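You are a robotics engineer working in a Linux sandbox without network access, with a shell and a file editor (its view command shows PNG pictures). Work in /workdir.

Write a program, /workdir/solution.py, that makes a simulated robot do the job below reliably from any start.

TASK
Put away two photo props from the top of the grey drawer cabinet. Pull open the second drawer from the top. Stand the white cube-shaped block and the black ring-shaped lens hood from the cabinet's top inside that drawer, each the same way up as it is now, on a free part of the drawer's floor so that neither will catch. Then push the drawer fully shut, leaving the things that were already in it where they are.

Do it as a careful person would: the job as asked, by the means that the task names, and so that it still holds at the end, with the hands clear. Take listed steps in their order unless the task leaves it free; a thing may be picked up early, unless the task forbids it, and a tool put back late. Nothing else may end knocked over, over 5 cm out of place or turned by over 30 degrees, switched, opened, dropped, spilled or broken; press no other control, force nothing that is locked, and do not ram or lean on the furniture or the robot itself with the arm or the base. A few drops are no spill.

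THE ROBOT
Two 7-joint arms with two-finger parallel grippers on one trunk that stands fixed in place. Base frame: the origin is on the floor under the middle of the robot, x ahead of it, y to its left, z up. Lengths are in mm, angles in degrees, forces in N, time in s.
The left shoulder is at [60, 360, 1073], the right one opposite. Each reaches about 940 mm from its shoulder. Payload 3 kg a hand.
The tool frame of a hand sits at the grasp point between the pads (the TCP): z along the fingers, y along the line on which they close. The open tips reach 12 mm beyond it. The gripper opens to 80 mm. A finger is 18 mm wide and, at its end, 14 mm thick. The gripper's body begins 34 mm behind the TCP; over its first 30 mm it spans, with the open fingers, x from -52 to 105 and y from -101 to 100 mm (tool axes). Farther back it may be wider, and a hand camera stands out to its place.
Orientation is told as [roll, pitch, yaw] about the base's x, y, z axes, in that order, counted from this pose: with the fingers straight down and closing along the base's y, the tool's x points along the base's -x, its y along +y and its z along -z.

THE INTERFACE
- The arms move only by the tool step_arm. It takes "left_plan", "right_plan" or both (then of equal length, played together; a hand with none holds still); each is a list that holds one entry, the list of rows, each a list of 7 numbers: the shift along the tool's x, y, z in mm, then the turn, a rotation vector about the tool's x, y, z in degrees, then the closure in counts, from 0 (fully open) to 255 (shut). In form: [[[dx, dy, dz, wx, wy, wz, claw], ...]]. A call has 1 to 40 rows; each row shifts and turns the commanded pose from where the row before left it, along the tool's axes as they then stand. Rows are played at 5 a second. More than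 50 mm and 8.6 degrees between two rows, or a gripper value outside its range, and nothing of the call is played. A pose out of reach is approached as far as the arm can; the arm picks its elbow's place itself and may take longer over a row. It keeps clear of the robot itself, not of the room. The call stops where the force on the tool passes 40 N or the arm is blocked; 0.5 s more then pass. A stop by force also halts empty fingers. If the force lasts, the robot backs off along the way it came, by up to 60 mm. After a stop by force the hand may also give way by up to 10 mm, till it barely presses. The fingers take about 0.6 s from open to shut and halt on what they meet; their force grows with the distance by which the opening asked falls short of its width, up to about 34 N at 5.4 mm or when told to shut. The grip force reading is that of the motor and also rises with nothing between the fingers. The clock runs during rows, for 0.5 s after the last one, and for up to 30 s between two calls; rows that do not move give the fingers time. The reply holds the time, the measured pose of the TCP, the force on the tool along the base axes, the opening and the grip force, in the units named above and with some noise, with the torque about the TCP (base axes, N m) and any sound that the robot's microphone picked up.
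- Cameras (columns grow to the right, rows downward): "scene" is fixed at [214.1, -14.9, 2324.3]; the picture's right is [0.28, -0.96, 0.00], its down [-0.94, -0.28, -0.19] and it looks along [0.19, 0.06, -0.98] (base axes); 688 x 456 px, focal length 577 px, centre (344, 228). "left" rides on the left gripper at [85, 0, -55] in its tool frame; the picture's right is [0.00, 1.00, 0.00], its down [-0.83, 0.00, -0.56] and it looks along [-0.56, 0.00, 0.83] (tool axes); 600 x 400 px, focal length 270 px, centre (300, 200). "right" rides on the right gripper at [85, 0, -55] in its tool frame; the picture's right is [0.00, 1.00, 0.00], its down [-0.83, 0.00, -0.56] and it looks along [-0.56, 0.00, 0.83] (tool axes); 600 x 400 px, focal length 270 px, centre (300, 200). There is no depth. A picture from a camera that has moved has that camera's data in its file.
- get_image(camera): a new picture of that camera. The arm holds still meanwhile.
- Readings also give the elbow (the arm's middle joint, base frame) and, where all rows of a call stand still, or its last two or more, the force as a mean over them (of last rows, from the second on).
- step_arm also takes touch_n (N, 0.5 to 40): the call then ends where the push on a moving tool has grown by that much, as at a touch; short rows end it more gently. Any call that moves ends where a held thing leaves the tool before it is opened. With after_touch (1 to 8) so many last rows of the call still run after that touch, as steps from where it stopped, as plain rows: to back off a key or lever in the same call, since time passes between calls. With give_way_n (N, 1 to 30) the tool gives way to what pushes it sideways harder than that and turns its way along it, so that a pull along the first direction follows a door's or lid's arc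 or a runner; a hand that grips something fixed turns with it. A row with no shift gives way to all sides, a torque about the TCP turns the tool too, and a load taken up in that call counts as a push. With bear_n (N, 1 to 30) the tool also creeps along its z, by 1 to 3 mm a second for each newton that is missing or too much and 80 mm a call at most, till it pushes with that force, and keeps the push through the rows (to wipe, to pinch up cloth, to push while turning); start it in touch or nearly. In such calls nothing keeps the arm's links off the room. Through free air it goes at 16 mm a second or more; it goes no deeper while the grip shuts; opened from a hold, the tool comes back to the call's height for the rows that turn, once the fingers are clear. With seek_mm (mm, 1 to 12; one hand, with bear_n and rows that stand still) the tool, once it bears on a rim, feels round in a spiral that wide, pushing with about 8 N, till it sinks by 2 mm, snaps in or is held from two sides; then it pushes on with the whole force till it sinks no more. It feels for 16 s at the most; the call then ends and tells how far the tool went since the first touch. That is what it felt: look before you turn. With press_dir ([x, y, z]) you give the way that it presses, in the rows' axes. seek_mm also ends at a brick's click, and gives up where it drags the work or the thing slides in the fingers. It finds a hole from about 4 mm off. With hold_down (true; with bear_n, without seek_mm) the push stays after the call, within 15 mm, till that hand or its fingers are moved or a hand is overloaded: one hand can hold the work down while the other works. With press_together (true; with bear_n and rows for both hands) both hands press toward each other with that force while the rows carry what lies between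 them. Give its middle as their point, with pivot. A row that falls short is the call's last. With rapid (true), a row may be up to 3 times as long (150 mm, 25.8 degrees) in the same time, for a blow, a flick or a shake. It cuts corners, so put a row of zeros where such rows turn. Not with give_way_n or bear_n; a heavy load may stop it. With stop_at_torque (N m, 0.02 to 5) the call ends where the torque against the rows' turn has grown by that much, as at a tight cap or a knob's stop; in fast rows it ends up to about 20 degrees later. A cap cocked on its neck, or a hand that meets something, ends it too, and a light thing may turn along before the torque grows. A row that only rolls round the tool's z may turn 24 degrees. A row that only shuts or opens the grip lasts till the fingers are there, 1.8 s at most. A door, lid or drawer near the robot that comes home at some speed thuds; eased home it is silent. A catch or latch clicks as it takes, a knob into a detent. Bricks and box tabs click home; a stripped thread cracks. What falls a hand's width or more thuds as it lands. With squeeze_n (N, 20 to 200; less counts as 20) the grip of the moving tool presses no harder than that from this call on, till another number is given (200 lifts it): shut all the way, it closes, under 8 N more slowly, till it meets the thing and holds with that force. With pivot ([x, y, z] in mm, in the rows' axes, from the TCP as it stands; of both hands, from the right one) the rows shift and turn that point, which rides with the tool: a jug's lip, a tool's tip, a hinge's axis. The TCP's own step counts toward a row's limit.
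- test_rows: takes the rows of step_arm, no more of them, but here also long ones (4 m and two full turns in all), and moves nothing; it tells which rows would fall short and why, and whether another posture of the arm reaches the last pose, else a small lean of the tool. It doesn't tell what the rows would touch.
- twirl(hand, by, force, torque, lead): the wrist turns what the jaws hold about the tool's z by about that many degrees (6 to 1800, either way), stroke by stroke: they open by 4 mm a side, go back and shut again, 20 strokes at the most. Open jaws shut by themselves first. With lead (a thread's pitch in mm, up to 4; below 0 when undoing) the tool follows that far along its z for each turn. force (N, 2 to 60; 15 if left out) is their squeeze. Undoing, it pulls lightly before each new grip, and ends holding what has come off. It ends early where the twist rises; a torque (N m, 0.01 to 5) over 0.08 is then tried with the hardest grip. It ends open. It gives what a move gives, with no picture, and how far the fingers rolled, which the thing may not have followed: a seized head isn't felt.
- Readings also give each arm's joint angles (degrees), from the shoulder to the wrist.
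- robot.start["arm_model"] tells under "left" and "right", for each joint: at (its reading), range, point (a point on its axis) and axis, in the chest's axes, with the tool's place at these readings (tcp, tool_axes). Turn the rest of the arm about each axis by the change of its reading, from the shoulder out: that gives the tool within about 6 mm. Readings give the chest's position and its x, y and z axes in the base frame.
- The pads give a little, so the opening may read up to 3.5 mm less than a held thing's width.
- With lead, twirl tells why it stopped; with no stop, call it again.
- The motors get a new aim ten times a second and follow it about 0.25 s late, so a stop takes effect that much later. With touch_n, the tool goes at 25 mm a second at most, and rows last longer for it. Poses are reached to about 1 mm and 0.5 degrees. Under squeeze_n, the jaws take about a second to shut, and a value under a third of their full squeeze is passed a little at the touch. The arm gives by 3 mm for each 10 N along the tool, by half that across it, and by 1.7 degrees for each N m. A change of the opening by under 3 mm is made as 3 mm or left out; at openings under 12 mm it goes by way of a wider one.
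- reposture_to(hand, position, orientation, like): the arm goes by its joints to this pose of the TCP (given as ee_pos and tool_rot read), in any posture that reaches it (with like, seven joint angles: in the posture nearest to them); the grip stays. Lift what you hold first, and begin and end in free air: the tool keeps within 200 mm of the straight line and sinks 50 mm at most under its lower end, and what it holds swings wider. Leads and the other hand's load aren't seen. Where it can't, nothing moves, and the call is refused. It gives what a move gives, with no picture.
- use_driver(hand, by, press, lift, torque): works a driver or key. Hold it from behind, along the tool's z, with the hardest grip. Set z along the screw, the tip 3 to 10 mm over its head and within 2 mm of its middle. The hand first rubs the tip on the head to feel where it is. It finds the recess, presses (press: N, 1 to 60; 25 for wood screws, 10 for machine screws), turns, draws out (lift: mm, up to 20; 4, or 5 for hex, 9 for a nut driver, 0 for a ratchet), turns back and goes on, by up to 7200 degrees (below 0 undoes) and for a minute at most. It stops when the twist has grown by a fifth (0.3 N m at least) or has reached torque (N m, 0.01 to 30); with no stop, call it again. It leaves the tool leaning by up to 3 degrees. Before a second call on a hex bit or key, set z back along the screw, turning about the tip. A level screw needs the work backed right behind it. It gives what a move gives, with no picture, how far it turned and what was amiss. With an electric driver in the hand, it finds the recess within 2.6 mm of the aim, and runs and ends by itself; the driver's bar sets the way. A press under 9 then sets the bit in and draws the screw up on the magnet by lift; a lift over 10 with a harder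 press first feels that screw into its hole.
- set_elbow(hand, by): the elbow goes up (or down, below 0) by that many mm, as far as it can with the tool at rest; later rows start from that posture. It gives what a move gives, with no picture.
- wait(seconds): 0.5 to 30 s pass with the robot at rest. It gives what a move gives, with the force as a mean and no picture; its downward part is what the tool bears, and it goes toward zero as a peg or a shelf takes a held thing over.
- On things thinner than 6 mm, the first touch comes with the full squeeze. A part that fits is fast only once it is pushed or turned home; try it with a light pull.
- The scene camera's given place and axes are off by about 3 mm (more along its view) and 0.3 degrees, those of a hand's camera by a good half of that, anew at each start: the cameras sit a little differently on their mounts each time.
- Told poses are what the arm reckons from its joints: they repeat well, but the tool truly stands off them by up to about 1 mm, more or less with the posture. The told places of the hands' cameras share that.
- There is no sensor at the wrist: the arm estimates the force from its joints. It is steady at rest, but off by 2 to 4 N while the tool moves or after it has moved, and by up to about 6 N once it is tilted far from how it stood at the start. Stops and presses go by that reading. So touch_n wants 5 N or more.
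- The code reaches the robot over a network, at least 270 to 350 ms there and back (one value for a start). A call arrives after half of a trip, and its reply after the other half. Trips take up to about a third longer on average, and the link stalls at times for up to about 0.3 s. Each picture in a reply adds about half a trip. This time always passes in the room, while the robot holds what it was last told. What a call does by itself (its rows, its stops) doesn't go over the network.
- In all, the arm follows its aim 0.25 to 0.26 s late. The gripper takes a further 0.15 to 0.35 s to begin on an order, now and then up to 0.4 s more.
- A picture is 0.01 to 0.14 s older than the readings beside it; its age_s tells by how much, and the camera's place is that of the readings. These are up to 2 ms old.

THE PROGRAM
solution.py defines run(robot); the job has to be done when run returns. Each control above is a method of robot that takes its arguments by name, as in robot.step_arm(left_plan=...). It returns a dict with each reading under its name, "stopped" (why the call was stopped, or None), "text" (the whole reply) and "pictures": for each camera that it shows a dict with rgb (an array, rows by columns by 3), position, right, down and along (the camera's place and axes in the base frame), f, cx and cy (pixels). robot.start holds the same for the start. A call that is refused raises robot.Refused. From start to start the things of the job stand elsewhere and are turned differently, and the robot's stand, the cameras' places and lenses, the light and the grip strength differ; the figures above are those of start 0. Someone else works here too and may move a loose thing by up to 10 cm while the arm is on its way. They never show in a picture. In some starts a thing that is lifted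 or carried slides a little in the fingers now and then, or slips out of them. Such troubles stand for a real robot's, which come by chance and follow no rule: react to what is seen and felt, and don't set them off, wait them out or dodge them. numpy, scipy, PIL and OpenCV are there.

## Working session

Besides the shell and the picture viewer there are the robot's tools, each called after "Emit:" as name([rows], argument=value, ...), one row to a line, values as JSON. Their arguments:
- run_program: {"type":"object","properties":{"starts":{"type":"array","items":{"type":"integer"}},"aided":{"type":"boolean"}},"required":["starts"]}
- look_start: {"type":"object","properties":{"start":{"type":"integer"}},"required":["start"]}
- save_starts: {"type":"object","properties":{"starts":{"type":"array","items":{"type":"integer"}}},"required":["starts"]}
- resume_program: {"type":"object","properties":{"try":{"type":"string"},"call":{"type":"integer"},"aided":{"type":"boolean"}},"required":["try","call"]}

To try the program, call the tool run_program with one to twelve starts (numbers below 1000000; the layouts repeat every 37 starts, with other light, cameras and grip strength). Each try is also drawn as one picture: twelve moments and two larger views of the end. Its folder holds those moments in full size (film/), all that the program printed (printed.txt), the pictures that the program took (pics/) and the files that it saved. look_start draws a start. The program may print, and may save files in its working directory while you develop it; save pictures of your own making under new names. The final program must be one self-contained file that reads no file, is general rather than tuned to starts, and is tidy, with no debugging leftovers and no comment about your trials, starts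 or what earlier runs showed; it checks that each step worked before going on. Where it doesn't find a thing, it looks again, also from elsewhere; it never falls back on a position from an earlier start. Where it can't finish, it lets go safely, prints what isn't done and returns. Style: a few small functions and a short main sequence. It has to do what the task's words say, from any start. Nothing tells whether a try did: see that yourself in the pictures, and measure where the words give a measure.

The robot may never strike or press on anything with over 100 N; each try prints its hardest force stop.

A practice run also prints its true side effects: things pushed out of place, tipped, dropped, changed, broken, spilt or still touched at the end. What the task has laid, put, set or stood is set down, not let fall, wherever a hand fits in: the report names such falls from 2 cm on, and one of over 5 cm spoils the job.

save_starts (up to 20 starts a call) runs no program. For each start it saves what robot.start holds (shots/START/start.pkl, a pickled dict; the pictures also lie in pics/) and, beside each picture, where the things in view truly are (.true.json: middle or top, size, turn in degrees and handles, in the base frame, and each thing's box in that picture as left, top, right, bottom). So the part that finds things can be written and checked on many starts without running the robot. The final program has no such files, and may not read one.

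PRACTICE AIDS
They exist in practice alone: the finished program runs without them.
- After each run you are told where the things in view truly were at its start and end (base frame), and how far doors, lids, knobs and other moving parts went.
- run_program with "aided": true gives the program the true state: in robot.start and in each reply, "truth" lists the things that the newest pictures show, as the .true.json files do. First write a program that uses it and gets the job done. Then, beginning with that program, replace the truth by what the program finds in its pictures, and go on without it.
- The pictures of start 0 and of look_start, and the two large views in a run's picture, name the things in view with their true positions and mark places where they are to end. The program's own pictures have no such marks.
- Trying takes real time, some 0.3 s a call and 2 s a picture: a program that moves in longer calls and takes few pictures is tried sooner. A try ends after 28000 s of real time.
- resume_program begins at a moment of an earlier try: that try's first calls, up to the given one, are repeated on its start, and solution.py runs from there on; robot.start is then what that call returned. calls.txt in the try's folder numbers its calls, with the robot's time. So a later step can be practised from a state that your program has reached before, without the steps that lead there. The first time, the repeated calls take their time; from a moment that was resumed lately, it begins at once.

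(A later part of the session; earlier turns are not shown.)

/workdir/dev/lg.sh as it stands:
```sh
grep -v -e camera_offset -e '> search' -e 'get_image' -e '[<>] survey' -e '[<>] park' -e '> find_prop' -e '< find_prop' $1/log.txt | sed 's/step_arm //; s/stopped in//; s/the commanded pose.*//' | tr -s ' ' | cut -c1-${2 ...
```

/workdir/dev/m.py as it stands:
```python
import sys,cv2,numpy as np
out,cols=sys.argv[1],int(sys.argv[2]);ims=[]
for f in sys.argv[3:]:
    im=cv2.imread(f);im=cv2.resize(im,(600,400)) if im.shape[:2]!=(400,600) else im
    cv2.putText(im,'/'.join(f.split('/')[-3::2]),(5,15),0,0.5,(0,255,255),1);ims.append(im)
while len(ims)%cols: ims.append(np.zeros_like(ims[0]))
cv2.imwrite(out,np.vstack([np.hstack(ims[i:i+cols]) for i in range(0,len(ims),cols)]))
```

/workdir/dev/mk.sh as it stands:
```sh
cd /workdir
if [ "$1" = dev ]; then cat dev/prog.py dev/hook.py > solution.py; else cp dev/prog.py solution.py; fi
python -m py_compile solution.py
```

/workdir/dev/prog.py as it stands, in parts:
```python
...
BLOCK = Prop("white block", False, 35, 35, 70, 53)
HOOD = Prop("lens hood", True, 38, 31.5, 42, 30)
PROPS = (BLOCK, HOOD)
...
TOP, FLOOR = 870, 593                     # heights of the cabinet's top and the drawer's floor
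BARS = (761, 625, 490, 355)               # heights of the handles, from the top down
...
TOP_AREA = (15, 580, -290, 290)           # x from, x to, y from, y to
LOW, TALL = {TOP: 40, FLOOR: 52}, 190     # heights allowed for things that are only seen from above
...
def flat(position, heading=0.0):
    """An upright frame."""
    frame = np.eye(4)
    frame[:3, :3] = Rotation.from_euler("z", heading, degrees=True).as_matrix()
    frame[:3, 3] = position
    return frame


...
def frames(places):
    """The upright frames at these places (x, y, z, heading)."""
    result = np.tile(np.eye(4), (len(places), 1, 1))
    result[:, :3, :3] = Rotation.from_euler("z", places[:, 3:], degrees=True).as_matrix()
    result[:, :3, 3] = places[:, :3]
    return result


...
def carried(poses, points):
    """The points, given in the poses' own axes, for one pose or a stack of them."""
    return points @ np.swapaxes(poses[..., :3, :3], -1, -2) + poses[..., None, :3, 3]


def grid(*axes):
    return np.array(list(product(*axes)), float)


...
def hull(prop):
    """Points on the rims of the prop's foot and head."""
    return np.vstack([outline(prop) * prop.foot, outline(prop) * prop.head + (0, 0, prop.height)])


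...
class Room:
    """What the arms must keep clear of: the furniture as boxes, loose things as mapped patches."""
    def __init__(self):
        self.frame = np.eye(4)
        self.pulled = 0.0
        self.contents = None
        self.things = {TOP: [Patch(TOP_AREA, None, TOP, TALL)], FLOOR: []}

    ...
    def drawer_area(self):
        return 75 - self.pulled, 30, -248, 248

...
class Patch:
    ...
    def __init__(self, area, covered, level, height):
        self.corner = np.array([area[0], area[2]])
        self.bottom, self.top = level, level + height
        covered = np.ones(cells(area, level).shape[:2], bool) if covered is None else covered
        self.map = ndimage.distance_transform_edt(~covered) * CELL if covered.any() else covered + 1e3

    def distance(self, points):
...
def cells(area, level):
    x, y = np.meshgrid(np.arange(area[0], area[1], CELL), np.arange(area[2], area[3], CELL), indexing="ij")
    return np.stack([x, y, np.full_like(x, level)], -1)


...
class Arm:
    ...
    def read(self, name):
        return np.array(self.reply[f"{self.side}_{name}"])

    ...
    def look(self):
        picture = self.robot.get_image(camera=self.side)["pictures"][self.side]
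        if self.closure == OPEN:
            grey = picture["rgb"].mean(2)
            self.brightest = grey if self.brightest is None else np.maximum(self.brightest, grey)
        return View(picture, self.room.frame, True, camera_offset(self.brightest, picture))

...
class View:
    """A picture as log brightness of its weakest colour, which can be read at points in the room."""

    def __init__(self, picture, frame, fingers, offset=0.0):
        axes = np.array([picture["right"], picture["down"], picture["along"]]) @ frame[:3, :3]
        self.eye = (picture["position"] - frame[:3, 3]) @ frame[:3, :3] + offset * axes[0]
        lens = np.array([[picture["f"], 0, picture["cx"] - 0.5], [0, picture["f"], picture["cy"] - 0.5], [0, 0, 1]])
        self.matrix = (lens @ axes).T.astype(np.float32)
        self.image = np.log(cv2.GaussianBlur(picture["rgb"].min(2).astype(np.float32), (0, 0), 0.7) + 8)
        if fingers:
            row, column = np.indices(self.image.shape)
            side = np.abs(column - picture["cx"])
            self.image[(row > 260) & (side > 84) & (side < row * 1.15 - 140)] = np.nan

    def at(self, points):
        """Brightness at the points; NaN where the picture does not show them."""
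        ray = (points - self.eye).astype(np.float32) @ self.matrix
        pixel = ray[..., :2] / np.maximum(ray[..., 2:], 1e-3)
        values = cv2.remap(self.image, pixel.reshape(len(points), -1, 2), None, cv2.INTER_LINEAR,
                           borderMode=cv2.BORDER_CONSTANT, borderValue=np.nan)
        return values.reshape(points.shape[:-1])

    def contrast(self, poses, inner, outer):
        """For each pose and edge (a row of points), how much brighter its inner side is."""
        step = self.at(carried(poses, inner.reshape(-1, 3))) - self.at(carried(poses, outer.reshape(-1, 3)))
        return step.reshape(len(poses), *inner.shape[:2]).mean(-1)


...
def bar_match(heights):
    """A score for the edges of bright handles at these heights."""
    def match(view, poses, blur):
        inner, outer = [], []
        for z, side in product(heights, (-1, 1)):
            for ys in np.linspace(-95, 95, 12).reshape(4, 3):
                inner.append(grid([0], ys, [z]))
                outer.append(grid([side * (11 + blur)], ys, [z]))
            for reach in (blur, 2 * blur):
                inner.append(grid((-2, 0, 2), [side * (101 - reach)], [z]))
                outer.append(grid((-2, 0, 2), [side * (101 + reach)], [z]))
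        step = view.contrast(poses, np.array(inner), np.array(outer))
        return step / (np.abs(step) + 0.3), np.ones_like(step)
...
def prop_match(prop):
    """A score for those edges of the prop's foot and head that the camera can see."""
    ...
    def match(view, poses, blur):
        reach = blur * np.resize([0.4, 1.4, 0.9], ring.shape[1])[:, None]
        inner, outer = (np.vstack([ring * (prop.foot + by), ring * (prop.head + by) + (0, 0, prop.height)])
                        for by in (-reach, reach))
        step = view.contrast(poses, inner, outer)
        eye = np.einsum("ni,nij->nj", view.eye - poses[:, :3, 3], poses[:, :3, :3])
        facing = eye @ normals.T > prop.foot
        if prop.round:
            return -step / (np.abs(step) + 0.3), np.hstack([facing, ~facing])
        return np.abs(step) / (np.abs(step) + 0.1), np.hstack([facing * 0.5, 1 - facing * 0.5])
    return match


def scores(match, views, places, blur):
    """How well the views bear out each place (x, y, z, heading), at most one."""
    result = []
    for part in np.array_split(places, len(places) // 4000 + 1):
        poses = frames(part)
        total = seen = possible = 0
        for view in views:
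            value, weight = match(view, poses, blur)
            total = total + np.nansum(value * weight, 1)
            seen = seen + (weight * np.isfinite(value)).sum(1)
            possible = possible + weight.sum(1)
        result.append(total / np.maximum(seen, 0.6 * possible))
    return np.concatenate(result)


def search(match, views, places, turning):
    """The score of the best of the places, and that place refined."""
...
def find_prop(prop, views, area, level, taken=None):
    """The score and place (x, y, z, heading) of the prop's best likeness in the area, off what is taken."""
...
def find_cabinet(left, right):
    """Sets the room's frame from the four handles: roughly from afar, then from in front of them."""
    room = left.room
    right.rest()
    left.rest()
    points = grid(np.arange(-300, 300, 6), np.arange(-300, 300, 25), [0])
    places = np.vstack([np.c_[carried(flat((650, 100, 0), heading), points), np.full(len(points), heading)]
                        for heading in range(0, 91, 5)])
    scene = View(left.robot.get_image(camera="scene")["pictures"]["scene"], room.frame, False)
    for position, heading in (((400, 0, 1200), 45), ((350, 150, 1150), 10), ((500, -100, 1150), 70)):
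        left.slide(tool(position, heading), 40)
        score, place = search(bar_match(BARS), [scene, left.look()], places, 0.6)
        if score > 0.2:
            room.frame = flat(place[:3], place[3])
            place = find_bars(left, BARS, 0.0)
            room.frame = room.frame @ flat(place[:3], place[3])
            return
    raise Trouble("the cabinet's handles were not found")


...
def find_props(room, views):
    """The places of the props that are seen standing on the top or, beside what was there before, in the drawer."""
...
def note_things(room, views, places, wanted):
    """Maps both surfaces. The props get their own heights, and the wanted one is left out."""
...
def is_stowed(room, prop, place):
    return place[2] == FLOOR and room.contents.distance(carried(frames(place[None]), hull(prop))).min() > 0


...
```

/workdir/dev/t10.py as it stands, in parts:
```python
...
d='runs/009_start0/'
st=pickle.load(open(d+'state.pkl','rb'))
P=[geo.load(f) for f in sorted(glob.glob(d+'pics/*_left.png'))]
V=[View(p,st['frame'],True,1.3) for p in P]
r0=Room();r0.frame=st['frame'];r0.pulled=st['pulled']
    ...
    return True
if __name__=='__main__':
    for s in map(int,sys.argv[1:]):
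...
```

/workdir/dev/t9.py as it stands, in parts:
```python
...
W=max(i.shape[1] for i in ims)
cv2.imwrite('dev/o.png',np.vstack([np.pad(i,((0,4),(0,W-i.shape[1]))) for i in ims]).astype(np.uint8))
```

```bash
cd /workdir; cat > dev/rp.py <<'E'
import sys,time,json,pickle,glob,os;sys.path.insert(0,'/workdir/dev')
from prog import *
import geo,prog
np.set_printoptions(precision=1,suppress=True,linewidth=200)
def load(d):
    d=d.rstrip('/')+'/';st=pickle.load(open(d+'state.pkl','rb'))
    files=[f for f in sorted(glob.glob(d+'pics/*.png')) if not os.path.basename(f).startswith('000_')]
    assert len(files)==len(st['pics']),(len(files),len(st['pics']))
    for f,p in zip(files,st['pics']):
        p['file']=f;p['off']=(st['offsets'] or {}).get(p['n'],0)
    return st
def view(p,frame=None): return View(geo.load(p['file']),p['frame'] if frame is None else frame,p['camera']!='scene',p['off'])
def truth(p,key='all'):
    out={};inv=np.linalg.inv(p['frame']);yaw=np.degrees(np.arctan2(p['frame'][1,0],p['frame'][0,0]))
    for prop,name in((BLOCK,'square display block'),(HOOD,'fifty-five millimetre lens hood')):
        t=p['all'].get(name)
        if t: out[prop]=np.r_[carried(inv,np.array([t['centre']],float))[0]-(0,0,prop.height/2),0 if prop.round else (t['yaw']-yaw)%90]
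    return out
def surveys(st):
    P=[p for p in st['pics'] if 'survey' in p['by']]
    return [P[i:i+4] for i in range(0,len(P)-3,4)]
def rebuild(st):
    room=Room()
    for P in surveys(st):
        room.frame=P[0]['frame'];room.pulled=P[0]['pulled']
        V=[view(p) for p in P];views={FLOOR:V[:2],TOP:V[2:]}
        places=find_props(room,views)
        waiting=[p for p in PROPS if p not in places or not is_stowed(room,p,places[p])]
        note_things(room,views,places,waiting[0] if waiting else None)
        yield room,views,places,waiting,P
def picture(room,views):
    ims=[]
    for lv,area in((FLOOR,room.drawer_area()),(TOP,TOP_AREA)):
        for v in views[lv]:
            im=cv2.cvtColor(np.nan_to_num(np.exp(v.at(cells(area,lv)))-8).clip(0,255).astype(np.uint8),cv2.COLOR_GRAY2BGR)
            for p in room.things[lv]:
                m=p.map==0;e=m&~ndimage.binary_erosion(m)
                im[e]=(0,0,255) if p.top-lv==TALL else (0,255,255) if p.top-lv==LOW[lv] else (0,255,0)
            ims.append(np.pad(im,((0,230-im.shape[0]),(0,2),(0,0))))
    return np.hstack(ims)
if __name__=='__main__':
    rows=[]
    for d in sys.argv[1:]:
        st=load(d)
        for room,views,places,waiting,P in rebuild(st):
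            im=picture(room,views);cv2.putText(im,d[5:],(3,220),0,0.5,(255,255,255));rows.append(im)
    if len(rows)%2: rows.append(rows[0]*0)
    cv2.imwrite('dev/o.png',np.vstack([np.hstack(rows[i:i+2]) for i in range(0,len(rows),2)]))
E
python dev/rp.py runs/011_start*; for d in runs/011_start*; do sh dev/lg.sh $d | grep -e "< search" -e "TRUE sq" | tr -s ' ' | tr '\n' ' ' | sed 's/cpu [0-9.]*//g; s/< search//g; s/square displ//g'; echo; done
```

```text
  (0.51,[641.1 76.6 0. 45. ])   TRUE  [ 43.4 197.7 905. ] yaw 16.0 tilt 0   (0.51,[-0.9 -1.1 0. 0.1])   TRUE  [ 44.7 198.7 905. ] yaw 15.9 tilt 0   (0.76,[ 45. 198.5 870. 15.6])    (0.74,[363.7 17.5 870. 0. ])    (0.72,[ 43.1 198.2 870. 16.9])   TRUE  [ 43.3 197.3 905. ] yaw 15.9 tilt 0  TRUE  [ 43.3 197.3 939. ] yaw 15.9 tilt 0  TRUE  [-70.9 51.1 662. ] yaw 88.9 tilt 0  TRUE  [-70.2 50.4 628. ] yaw 88.9 tilt 0  TRUE  [-70.9 49.7 628. ] yaw 88.9 tilt 0   (0.67,[519.9 209.8 870. 14.7])    (0.64,[-175.9 -105.2 593. 17.9])    (0.74,[363.4 17.8 870. 0. ])    (0.17,[-279.7 -210.2 593. 0. ])  
  (0.42,[677. 113.9 0. 45. ])   TRUE  [ 56.6 -12.7 905. ] yaw 50.0 tilt 0   (0.55,[-4. -2.3 0. 0. ])   TRUE  [ 60.6 -10.4 905. ] yaw 50.0 tilt 0   (0.75,[ 59.5 -11.5 870. 50. ])    (0.69,[452.2 46.3 870. 0. ])    (0.82,[ 59.9 -9.7 870. 49.7])   TRUE  [ 59.9 -9.7 905. ] yaw 50.0 tilt 0  TRUE  [ 59.9 -9.7 939. ] yaw 50.0 tilt 0  TRUE  [-73.7 81.6 662. ] yaw 20.0 tilt 0  TRUE  [-73. 80.9 662. ] yaw 20.0 tilt 0  TRUE  [-73. 80.9 628. ] yaw 20.0 tilt 0  TRUE  [-72.3 80.2 628. ] yaw 20.0 tilt 0   (0.63,[514.7 210.5 870. 9.5])    (0.63,[-198.1 -105.4 593. 18.4])    (0.69,[452.2 46.7 870. 0. ])    (0.32,[-266.4 99.5 593. 0. ])    (0.77,[-217.5 -98.9 593. 83.3])    (0.62,[516.7 203.1 870. 87.1])    (0.63,[-198.1 -105.3 593. 19. ])    (0.69,[452.2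 46.6 870. 0. ])    (0.32,[-263.8 99. 593. 0. ])    (0.78,[-184. -125.6 593. 84.4])    (0.65,[517.3 203.8 870. 86.3])    (0.64,[-198.4 -104.8 593. 18.8])    (0.69,[452.9 46. 870. 0. ])    (0.32,[-266.4 99.7 593. 0. ])  
  (0.23,[612.2 110. 0. 45.4])   TRUE  [ 61.2 -16.6 905. ] yaw 14.6 tilt 0   (0.47,[-1.5 0.5 0. -0.3])   TRUE  [ 62.8 -16.8 905. ] yaw 14.9 tilt 0   (0.71,[ 64.7 -20.7 870. 15.6])    (0.77,[293.7 3.6 870. 0. ])    (0.66,[ 63. -19. 870. 17.7])   TRUE  [ 62.1 -17.5 905. ] yaw 14.9 tilt 0  TRUE  [ 62.1 -17.5 939. ] yaw 14.9 tilt 0  TRUE  [-43.8 71.8 662. ] yaw 18.9 tilt 0  TRUE  [-43.1 72.5 662. ] yaw 19.9 tilt 0  TRUE  [-42.4 73.2 628. ] yaw 19.9 tilt 0  TRUE  [-42.4 73.2 628. ] yaw 18.9 tilt 0   (0.65,[520.4 213.6 870. 15.4])    (0.62,[-154.4 -111.7 593. 59.8])    (0.77,[294.3 3.3 870. 0. ])    (0.16,[-258.9 -212. 593. 0. ])  
  (0.15,[618.9 172.8 0. 46.4])    (0.19,[610.5 180.1 0. 45.2])    (0.21,[593.7 173.6 0. 44.8])   TRUE  [ 197.9 -255.3 905. ] yaw 64.2 tilt 0   (0.55,[16.3 -4.8 0. 0.3])   TRUE  [ 180.2 -251.5 905. ] yaw 63.9 tilt 0   (0.64,[517.9 211.8 870. 15.3])    (0.71,[427.5 19. 870. 0. ])  
```

View /workdir/dev/o.png

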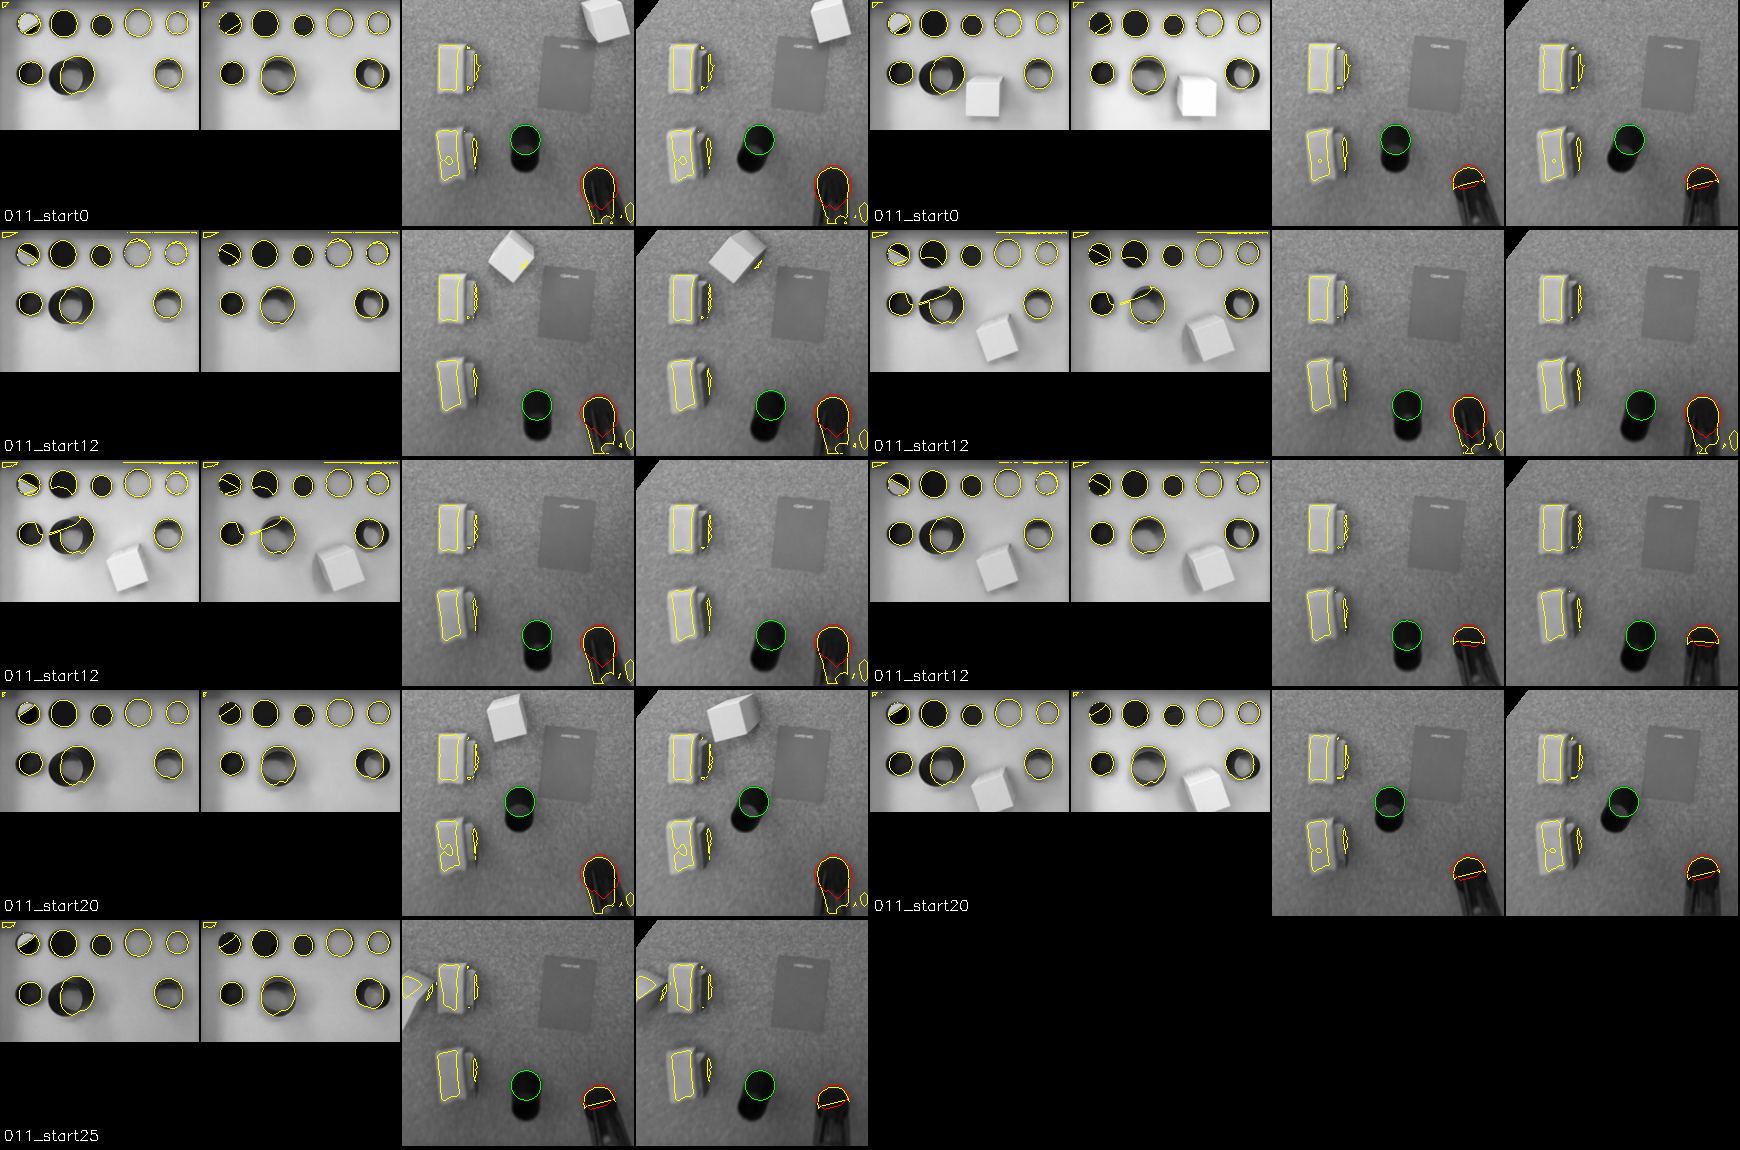

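```bash
cd /workdir; python dev/m.py dev/o.png 3 $(ls runs/011_start25/pics/*.png | grep -v /000_)
```

```text
(no output)
```

View /workdir/dev/o.png

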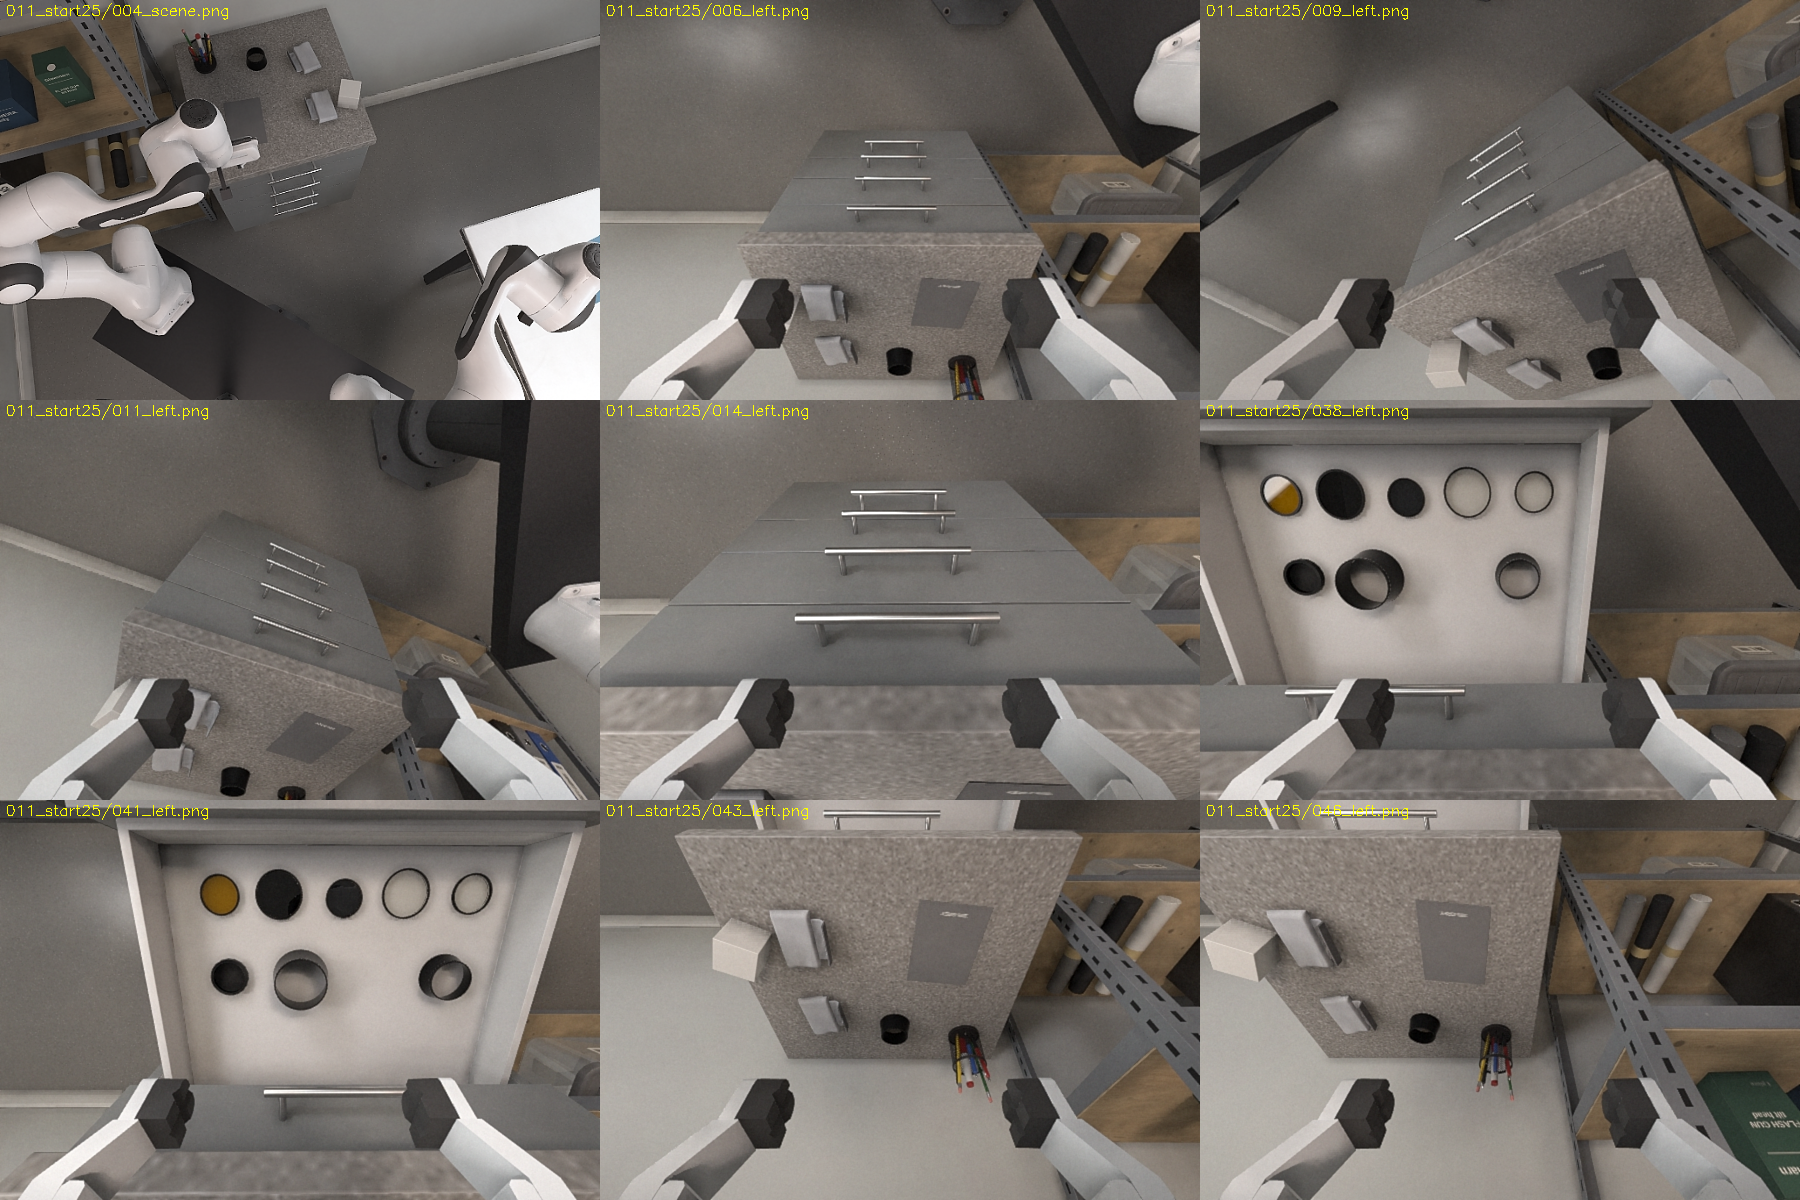

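```bash
cd /workdir; python - <<'E'
s=open('dev/prog.py').read()
def sub(a,b,new):
    global s
    i=s.index(a);j=s.index(b,i) if b else len(s);s=s[:i]+new+s[j:]
def rep(a,b):
    global s
    assert a in s,a
    s=s.replace(a,b)
rep('''    scene = View(left.robot.get_image(camera="scene")["pictures"]["scene"], room.frame, False)
''','')
rep("[scene, left.look()]","[left.look()]")
rep("View(picture, self.room.frame, True, camera_offset","View(picture, self.room.frame, camera_offset")
rep("def __init__(self, picture, frame, fingers, offset=0.0):","def __init__(self, picture, frame, offset):")
sub("        if fingers:\n","    def at(",'''        row, column = np.indices(self.image.shape)
        side = np.abs(column - picture["cx"])
        self.image[(row > 260) & (side > 84) & (side < row * 1.15 - 140)] = np.nan      # the fingers

''')
rep('''        """For each pose and edge (a row of points), how much brighter its inner side is."""''','''        """For each pose, edge and point on it, how much brighter the edge's inner side is."""''')
rep("return step.reshape(len(poses), *inner.shape[:2]).mean(-1)","return step.reshape(len(poses), *inner.shape[:2])")
rep("step = view.contrast(poses, np.array(inner), np.array(outer))","step = view.contrast(poses, np.array(inner), np.array(outer)).mean(-1)")
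sub('''        if prop.round:
            return -step''','def scores','''        if prop.round:
            step = step.mean(-1)
            return -step / (np.abs(step) + 0.3), np.hstack([facing, ~facing])
        step = np.sort(step * np.sign(step.mean(-1, keepdims=True)), -1)[..., 1:6].mean(-1) + 0 * step.sum(-1)
        face = np.sort(view.at(carried(poses, grid(*[np.linspace(-28, 28, 4)] * 2, [prop.height]))), -1)
        plain = 1 / (1 + ((face[:, 12] - face[:, 3]) / 0.2) ** 2)
        light = np.clip(1 + 2.5 * (face[:, 8] - view.usual), 0.1, 1)
        return step / (np.abs(step) + 0.05) * (plain * light)[:, None], np.hstack([facing * 0.5, 1 - facing * 0.5])
    return match


''')
rep('''# the fingers
''','''# the fingers
        self.usual = np.nanmedian(self.image)
''')
open('dev/prog.py','w').write(s)
E
sed -i "s/,p\['camera'\]!='scene',p\['off'\])/,p['off'])/" dev/rp.py; sed -i 's/,True,1.3)/,1.3)/' dev/t10.py
cat > dev/t13.py <<'E'
from rp import *
def err(prop,pl,t):
    e=pl-t;e[3]=(e[3]+45)%90-45;return e[[0,1,3]] if not prop.round else e[:2]
def best(prop,V,area,lv,t,taken=None):
    sc,pl=find_prop(prop,V,area,lv,taken)
    ok=t is not None and abs(t[2]-lv)<4
    places = grid(np.arange(area[0] + 15, area[1] - 15, 6), np.arange(area[2] + 15, area[3] - 15, 6),[lv], [0] if prop.round else np.arange(0, 90, 10))
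    if taken: places = places[taken.distance(places[:, :3]) > 20]
    if ok: places=places[np.linalg.norm(places[:,:2]-t[:2],axis=1)>75]
    f=search(prop_match(prop),V,places,0 if prop.round else 1) if ok else (sc,pl)
    return ('%.2f %s '%(sc,err(prop,pl,t)) if ok else '')+'f%.2f@%.0f,%.0f'%(f[0],*f[1][:2])
if __name__=='__main__':
  for d in sys.argv[1:]:
    st=load(d);print(d)
    for p in st['pics']:
        if p['camera']=='left' and p['by'][-3:-1]==['find_cabinet','look']:
            points = grid(np.arange(-300, 300, 6), np.arange(-300, 300, 25), [0])
            places = np.vstack([np.c_[carried(flat((650, 100, 0), heading), points), np.full(len(points), heading)] for heading in range(0, 91, 5)])
            H=st['frame'][:2,3];v=[view(p)]
            sc,pl=search(bar_match(BARS),v,places,.6);print('  cab %.2f'%sc,pl-[*H,0,45],'false %.2f'%search(bar_match(BARS),v,places[np.linalg.norm(places[:,:2]-H,axis=1)>60],.6)[0])
    for room,views,places,waiting,P in rebuild(st):
        T=truth(P[-1]);
        for prop in PROPS:
            print('  ',prop.name[:5],'TOP',best(prop,views[TOP],TOP_AREA,TOP,T.get(prop)),'| FLOOR',best(prop,views[FLOOR],room.drawer_area(),FLOOR,T.get(prop),room.contents))
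    for p in st['pics']:
        if 'pick_up' in p['by'] or 'set_down' in p['by']:
            v=view(p);T=truth(p);prop=min(T,key=lambda k:np.linalg.norm(T[k][:3]-v.eye));t=T[prop]
            sc,pl=find_prop(prop,[v],(t[0]-35,t[0]+35,t[1]-35,t[1]+35),t[2]);print('     close',os.path.basename(p['file'])[:3],p['by'][-3],prop.name[:5],'%.2f'%sc,err(prop,pl,t))
E
python dev/t13.py runs/011_start*
```

```text
runs/011_start0
   white TOP 0.84 [ 0.6 -0.1 -0.5] f0.36@39,115 | FLOOR f0.38@-173,-112
   lens  TOP 0.74 [ 1.9 -0.2] f0.42@469,200 | FLOOR f0.17@-280,-210
   white TOP f0.31@46,-212 | FLOOR 0.67 [-0.5  1.2  0.6] f0.36@-174,-111
   lens  TOP 0.74 [1.6 0.1] f0.44@470,199 | FLOOR f0.17@-280,-210
     close 048 g white 0.64 [-1.4  0.5 -0.3]
     close 051 g white 0.00 [-34.4 -34.4 -30.3]
     close 055 g white 0.00 [-34.4 -34.4 -30.3]
     close 058 g white 0.13 [-33.4  -3.3 -44.8]
runs/011_start12
   white TOP 0.83 [-1.1 -1.1  0.7] f0.32@47,-213 | FLOOR f0.42@-199,-113
   lens  TOP 0.69 [-0.9 -0.6] f0.39@466,199 | FLOOR f0.33@-264,98
   white TOP f0.29@230,-124 | FLOOR 0.65 [-2.2  0.2 -0.2] f0.42@-196,-114
   lens  TOP 0.69 [-0.9 -0.2] f0.41@466,200 | FLOOR f0.32@-266,100
   white TOP f0.31@47,-212 | FLOOR 0.65 [-2.2  0.6  0. ] f0.39@-198,-113
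   lens  TOP 0.69 [-0.9 -0.3] f0.40@468,200 | FLOOR f0.32@-264,99
   white TOP f0.29@35,-213 | FLOOR 0.65 [-2.3  0.6 -0.3] f0.42@-198,-112
   lens  TOP 0.69 [-0.2 -0.9] f0.40@467,201 | FLOOR f0.32@-266,100
     close 044 g white 0.37 [-2.9 -0.8  8.2]
     close 047 g white 0.00 [-34.4 -34.4  25.6]
     close 051 g white 0.00 [-34.4 -34.4  25.6]
     close 054 g white 0.10 [-30.9 -20.7 -42.2]
     close 076 g white 0.00 [-34.4 -34.4 -34.4]
     close 095 g white 0.00 [-34.4 -34.4 -34.4]
runs/011_start20
   white TOP 0.80 [ 2.  -4.4  1.5] f0.31@165,13 | FLOOR f0.38@-150,-90
   lens  TOP 0.77 [ 3.9 -4. ] f0.43@469,202 | FLOOR f0.17@-259,-213
   white TOP f0.34@33,-214 | FLOOR 0.65 [ 2.8 -1.8  1.3] f0.36@-154,-112
   lens  TOP 0.77 [ 4.5 -4.3] f0.44@470,201 | FLOOR f0.16@-259,-212
     close 046 g white 0.45 [-8.5 -6.1 -6.6]
     close 049 g white 0.12 [  6.2 -12.5 -13.7]
     close 053 g white 0.12 [ 4.3 -0.1  0. ]
     close 056 g white 0.01 [-8.5  1.8 -9.6]
runs/011_start25
   white TOP 0.69 [ 1.7 -4.4  0.3] f0.31@72,-216 | FLOOR f0.37@-157,-113
   lens  TOP 0.71 [ 2.7 -1.1] f0.40@467,201 | FLOOR f0.14@-101,-214
```

```bash
cd /workdir; cat > dev/t14.py <<'E'
from rp import *
fs=[]
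for d in sys.argv[1:]:
    st=load(d);print(d,{k:round(v,1) for k,v in st['offsets'].items()})
    for p in st['pics']:
        if ('pick_up' in p['by'] or 'set_down' in p['by']):
            pic=geo.load(p['file']);v=view(p);T=truth(p);prop=min(T,key=lambda k:np.linalg.norm(T[k][:3]-v.eye));t=T[prop]
            im=pic['rgb'][:,:,::-1].copy()
            X=carried(frames(t[None])[0],hull(prop));r=(X-v.eye)@v.matrix;u=r[:,:2]/r[:,2:]
            for q in u: cv2.circle(im,tuple(int(round(x)) for x in q),1,(0,0,255),-1)
            f=f'/tmp/{d[5:]}/pics/'+os.path.basename(p['file']);os.makedirs(os.path.dirname(f),exist_ok=True);cv2.imwrite(f,im);fs.append(f)
os.system('python dev/m.py dev/o.png 4 '+' '.join(fs[:12]))
E
python dev/t14.py runs/011_start0 runs/011_start20 runs/011_start12
```

```text
runs/011_start0 {5: np.float64(3.0), 7: np.float64(1.4), 28: np.float64(1.7), 30: np.float64(1.4), 32: np.float64(1.3), 34: np.float64(1.4), 38: np.float64(1.4), 41: np.float64(1.6), 44: np.float64(1.6), 46: np.float64(1.6), 53: np.float64(1.6), 55: np.float64(1.6), 57: np.float64(1.6), 59: np.float64(1.6)}
runs/011_start20 {5: np.float64(1.3), 7: np.float64(0.0), 25: np.float64(0.0), 27: np.float64(-0.0), 29: np.float64(0.0), 31: np.float64(0.0), 35: np.float64(-0.0), 38: np.float64(0.1), 41: np.float64(0.1), 43: np.float64(0.1), 50: np.float64(0.1), 52: np.float64(0.1), 54: np.float64(0.1), 56: np.float64(0.1)}
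runs/011_start12 {5: np.float64(2.4), 7: np.float64(-0.8), 25: np.float64(-1.8), 27: np.float64(-1.2), 29: np.float64(-0.6), 31: np.float64(-0.6), 35: np.float64(-0.6), 38: np.float64(-0.6), 41: np.float64(-0.6), 43: np.float64(-0.6), 50: np.float64(-0.6), 52: np.float64(-0.6), 54: np.float64(-0.6), 56: np.float64(-0.6), 60: np.float64(-0.6), 66: np.float64(-0.6), 68: np.float64(-0.6), 70: np.float64(-0.6), 72: np.float64(-0.6), 76: np.float64(-0.6), 82: np.float64(-0.6), 84: np.float64(-0.6), 86: np.float64(-0.6), 88: np.float64(-0.6)}
```

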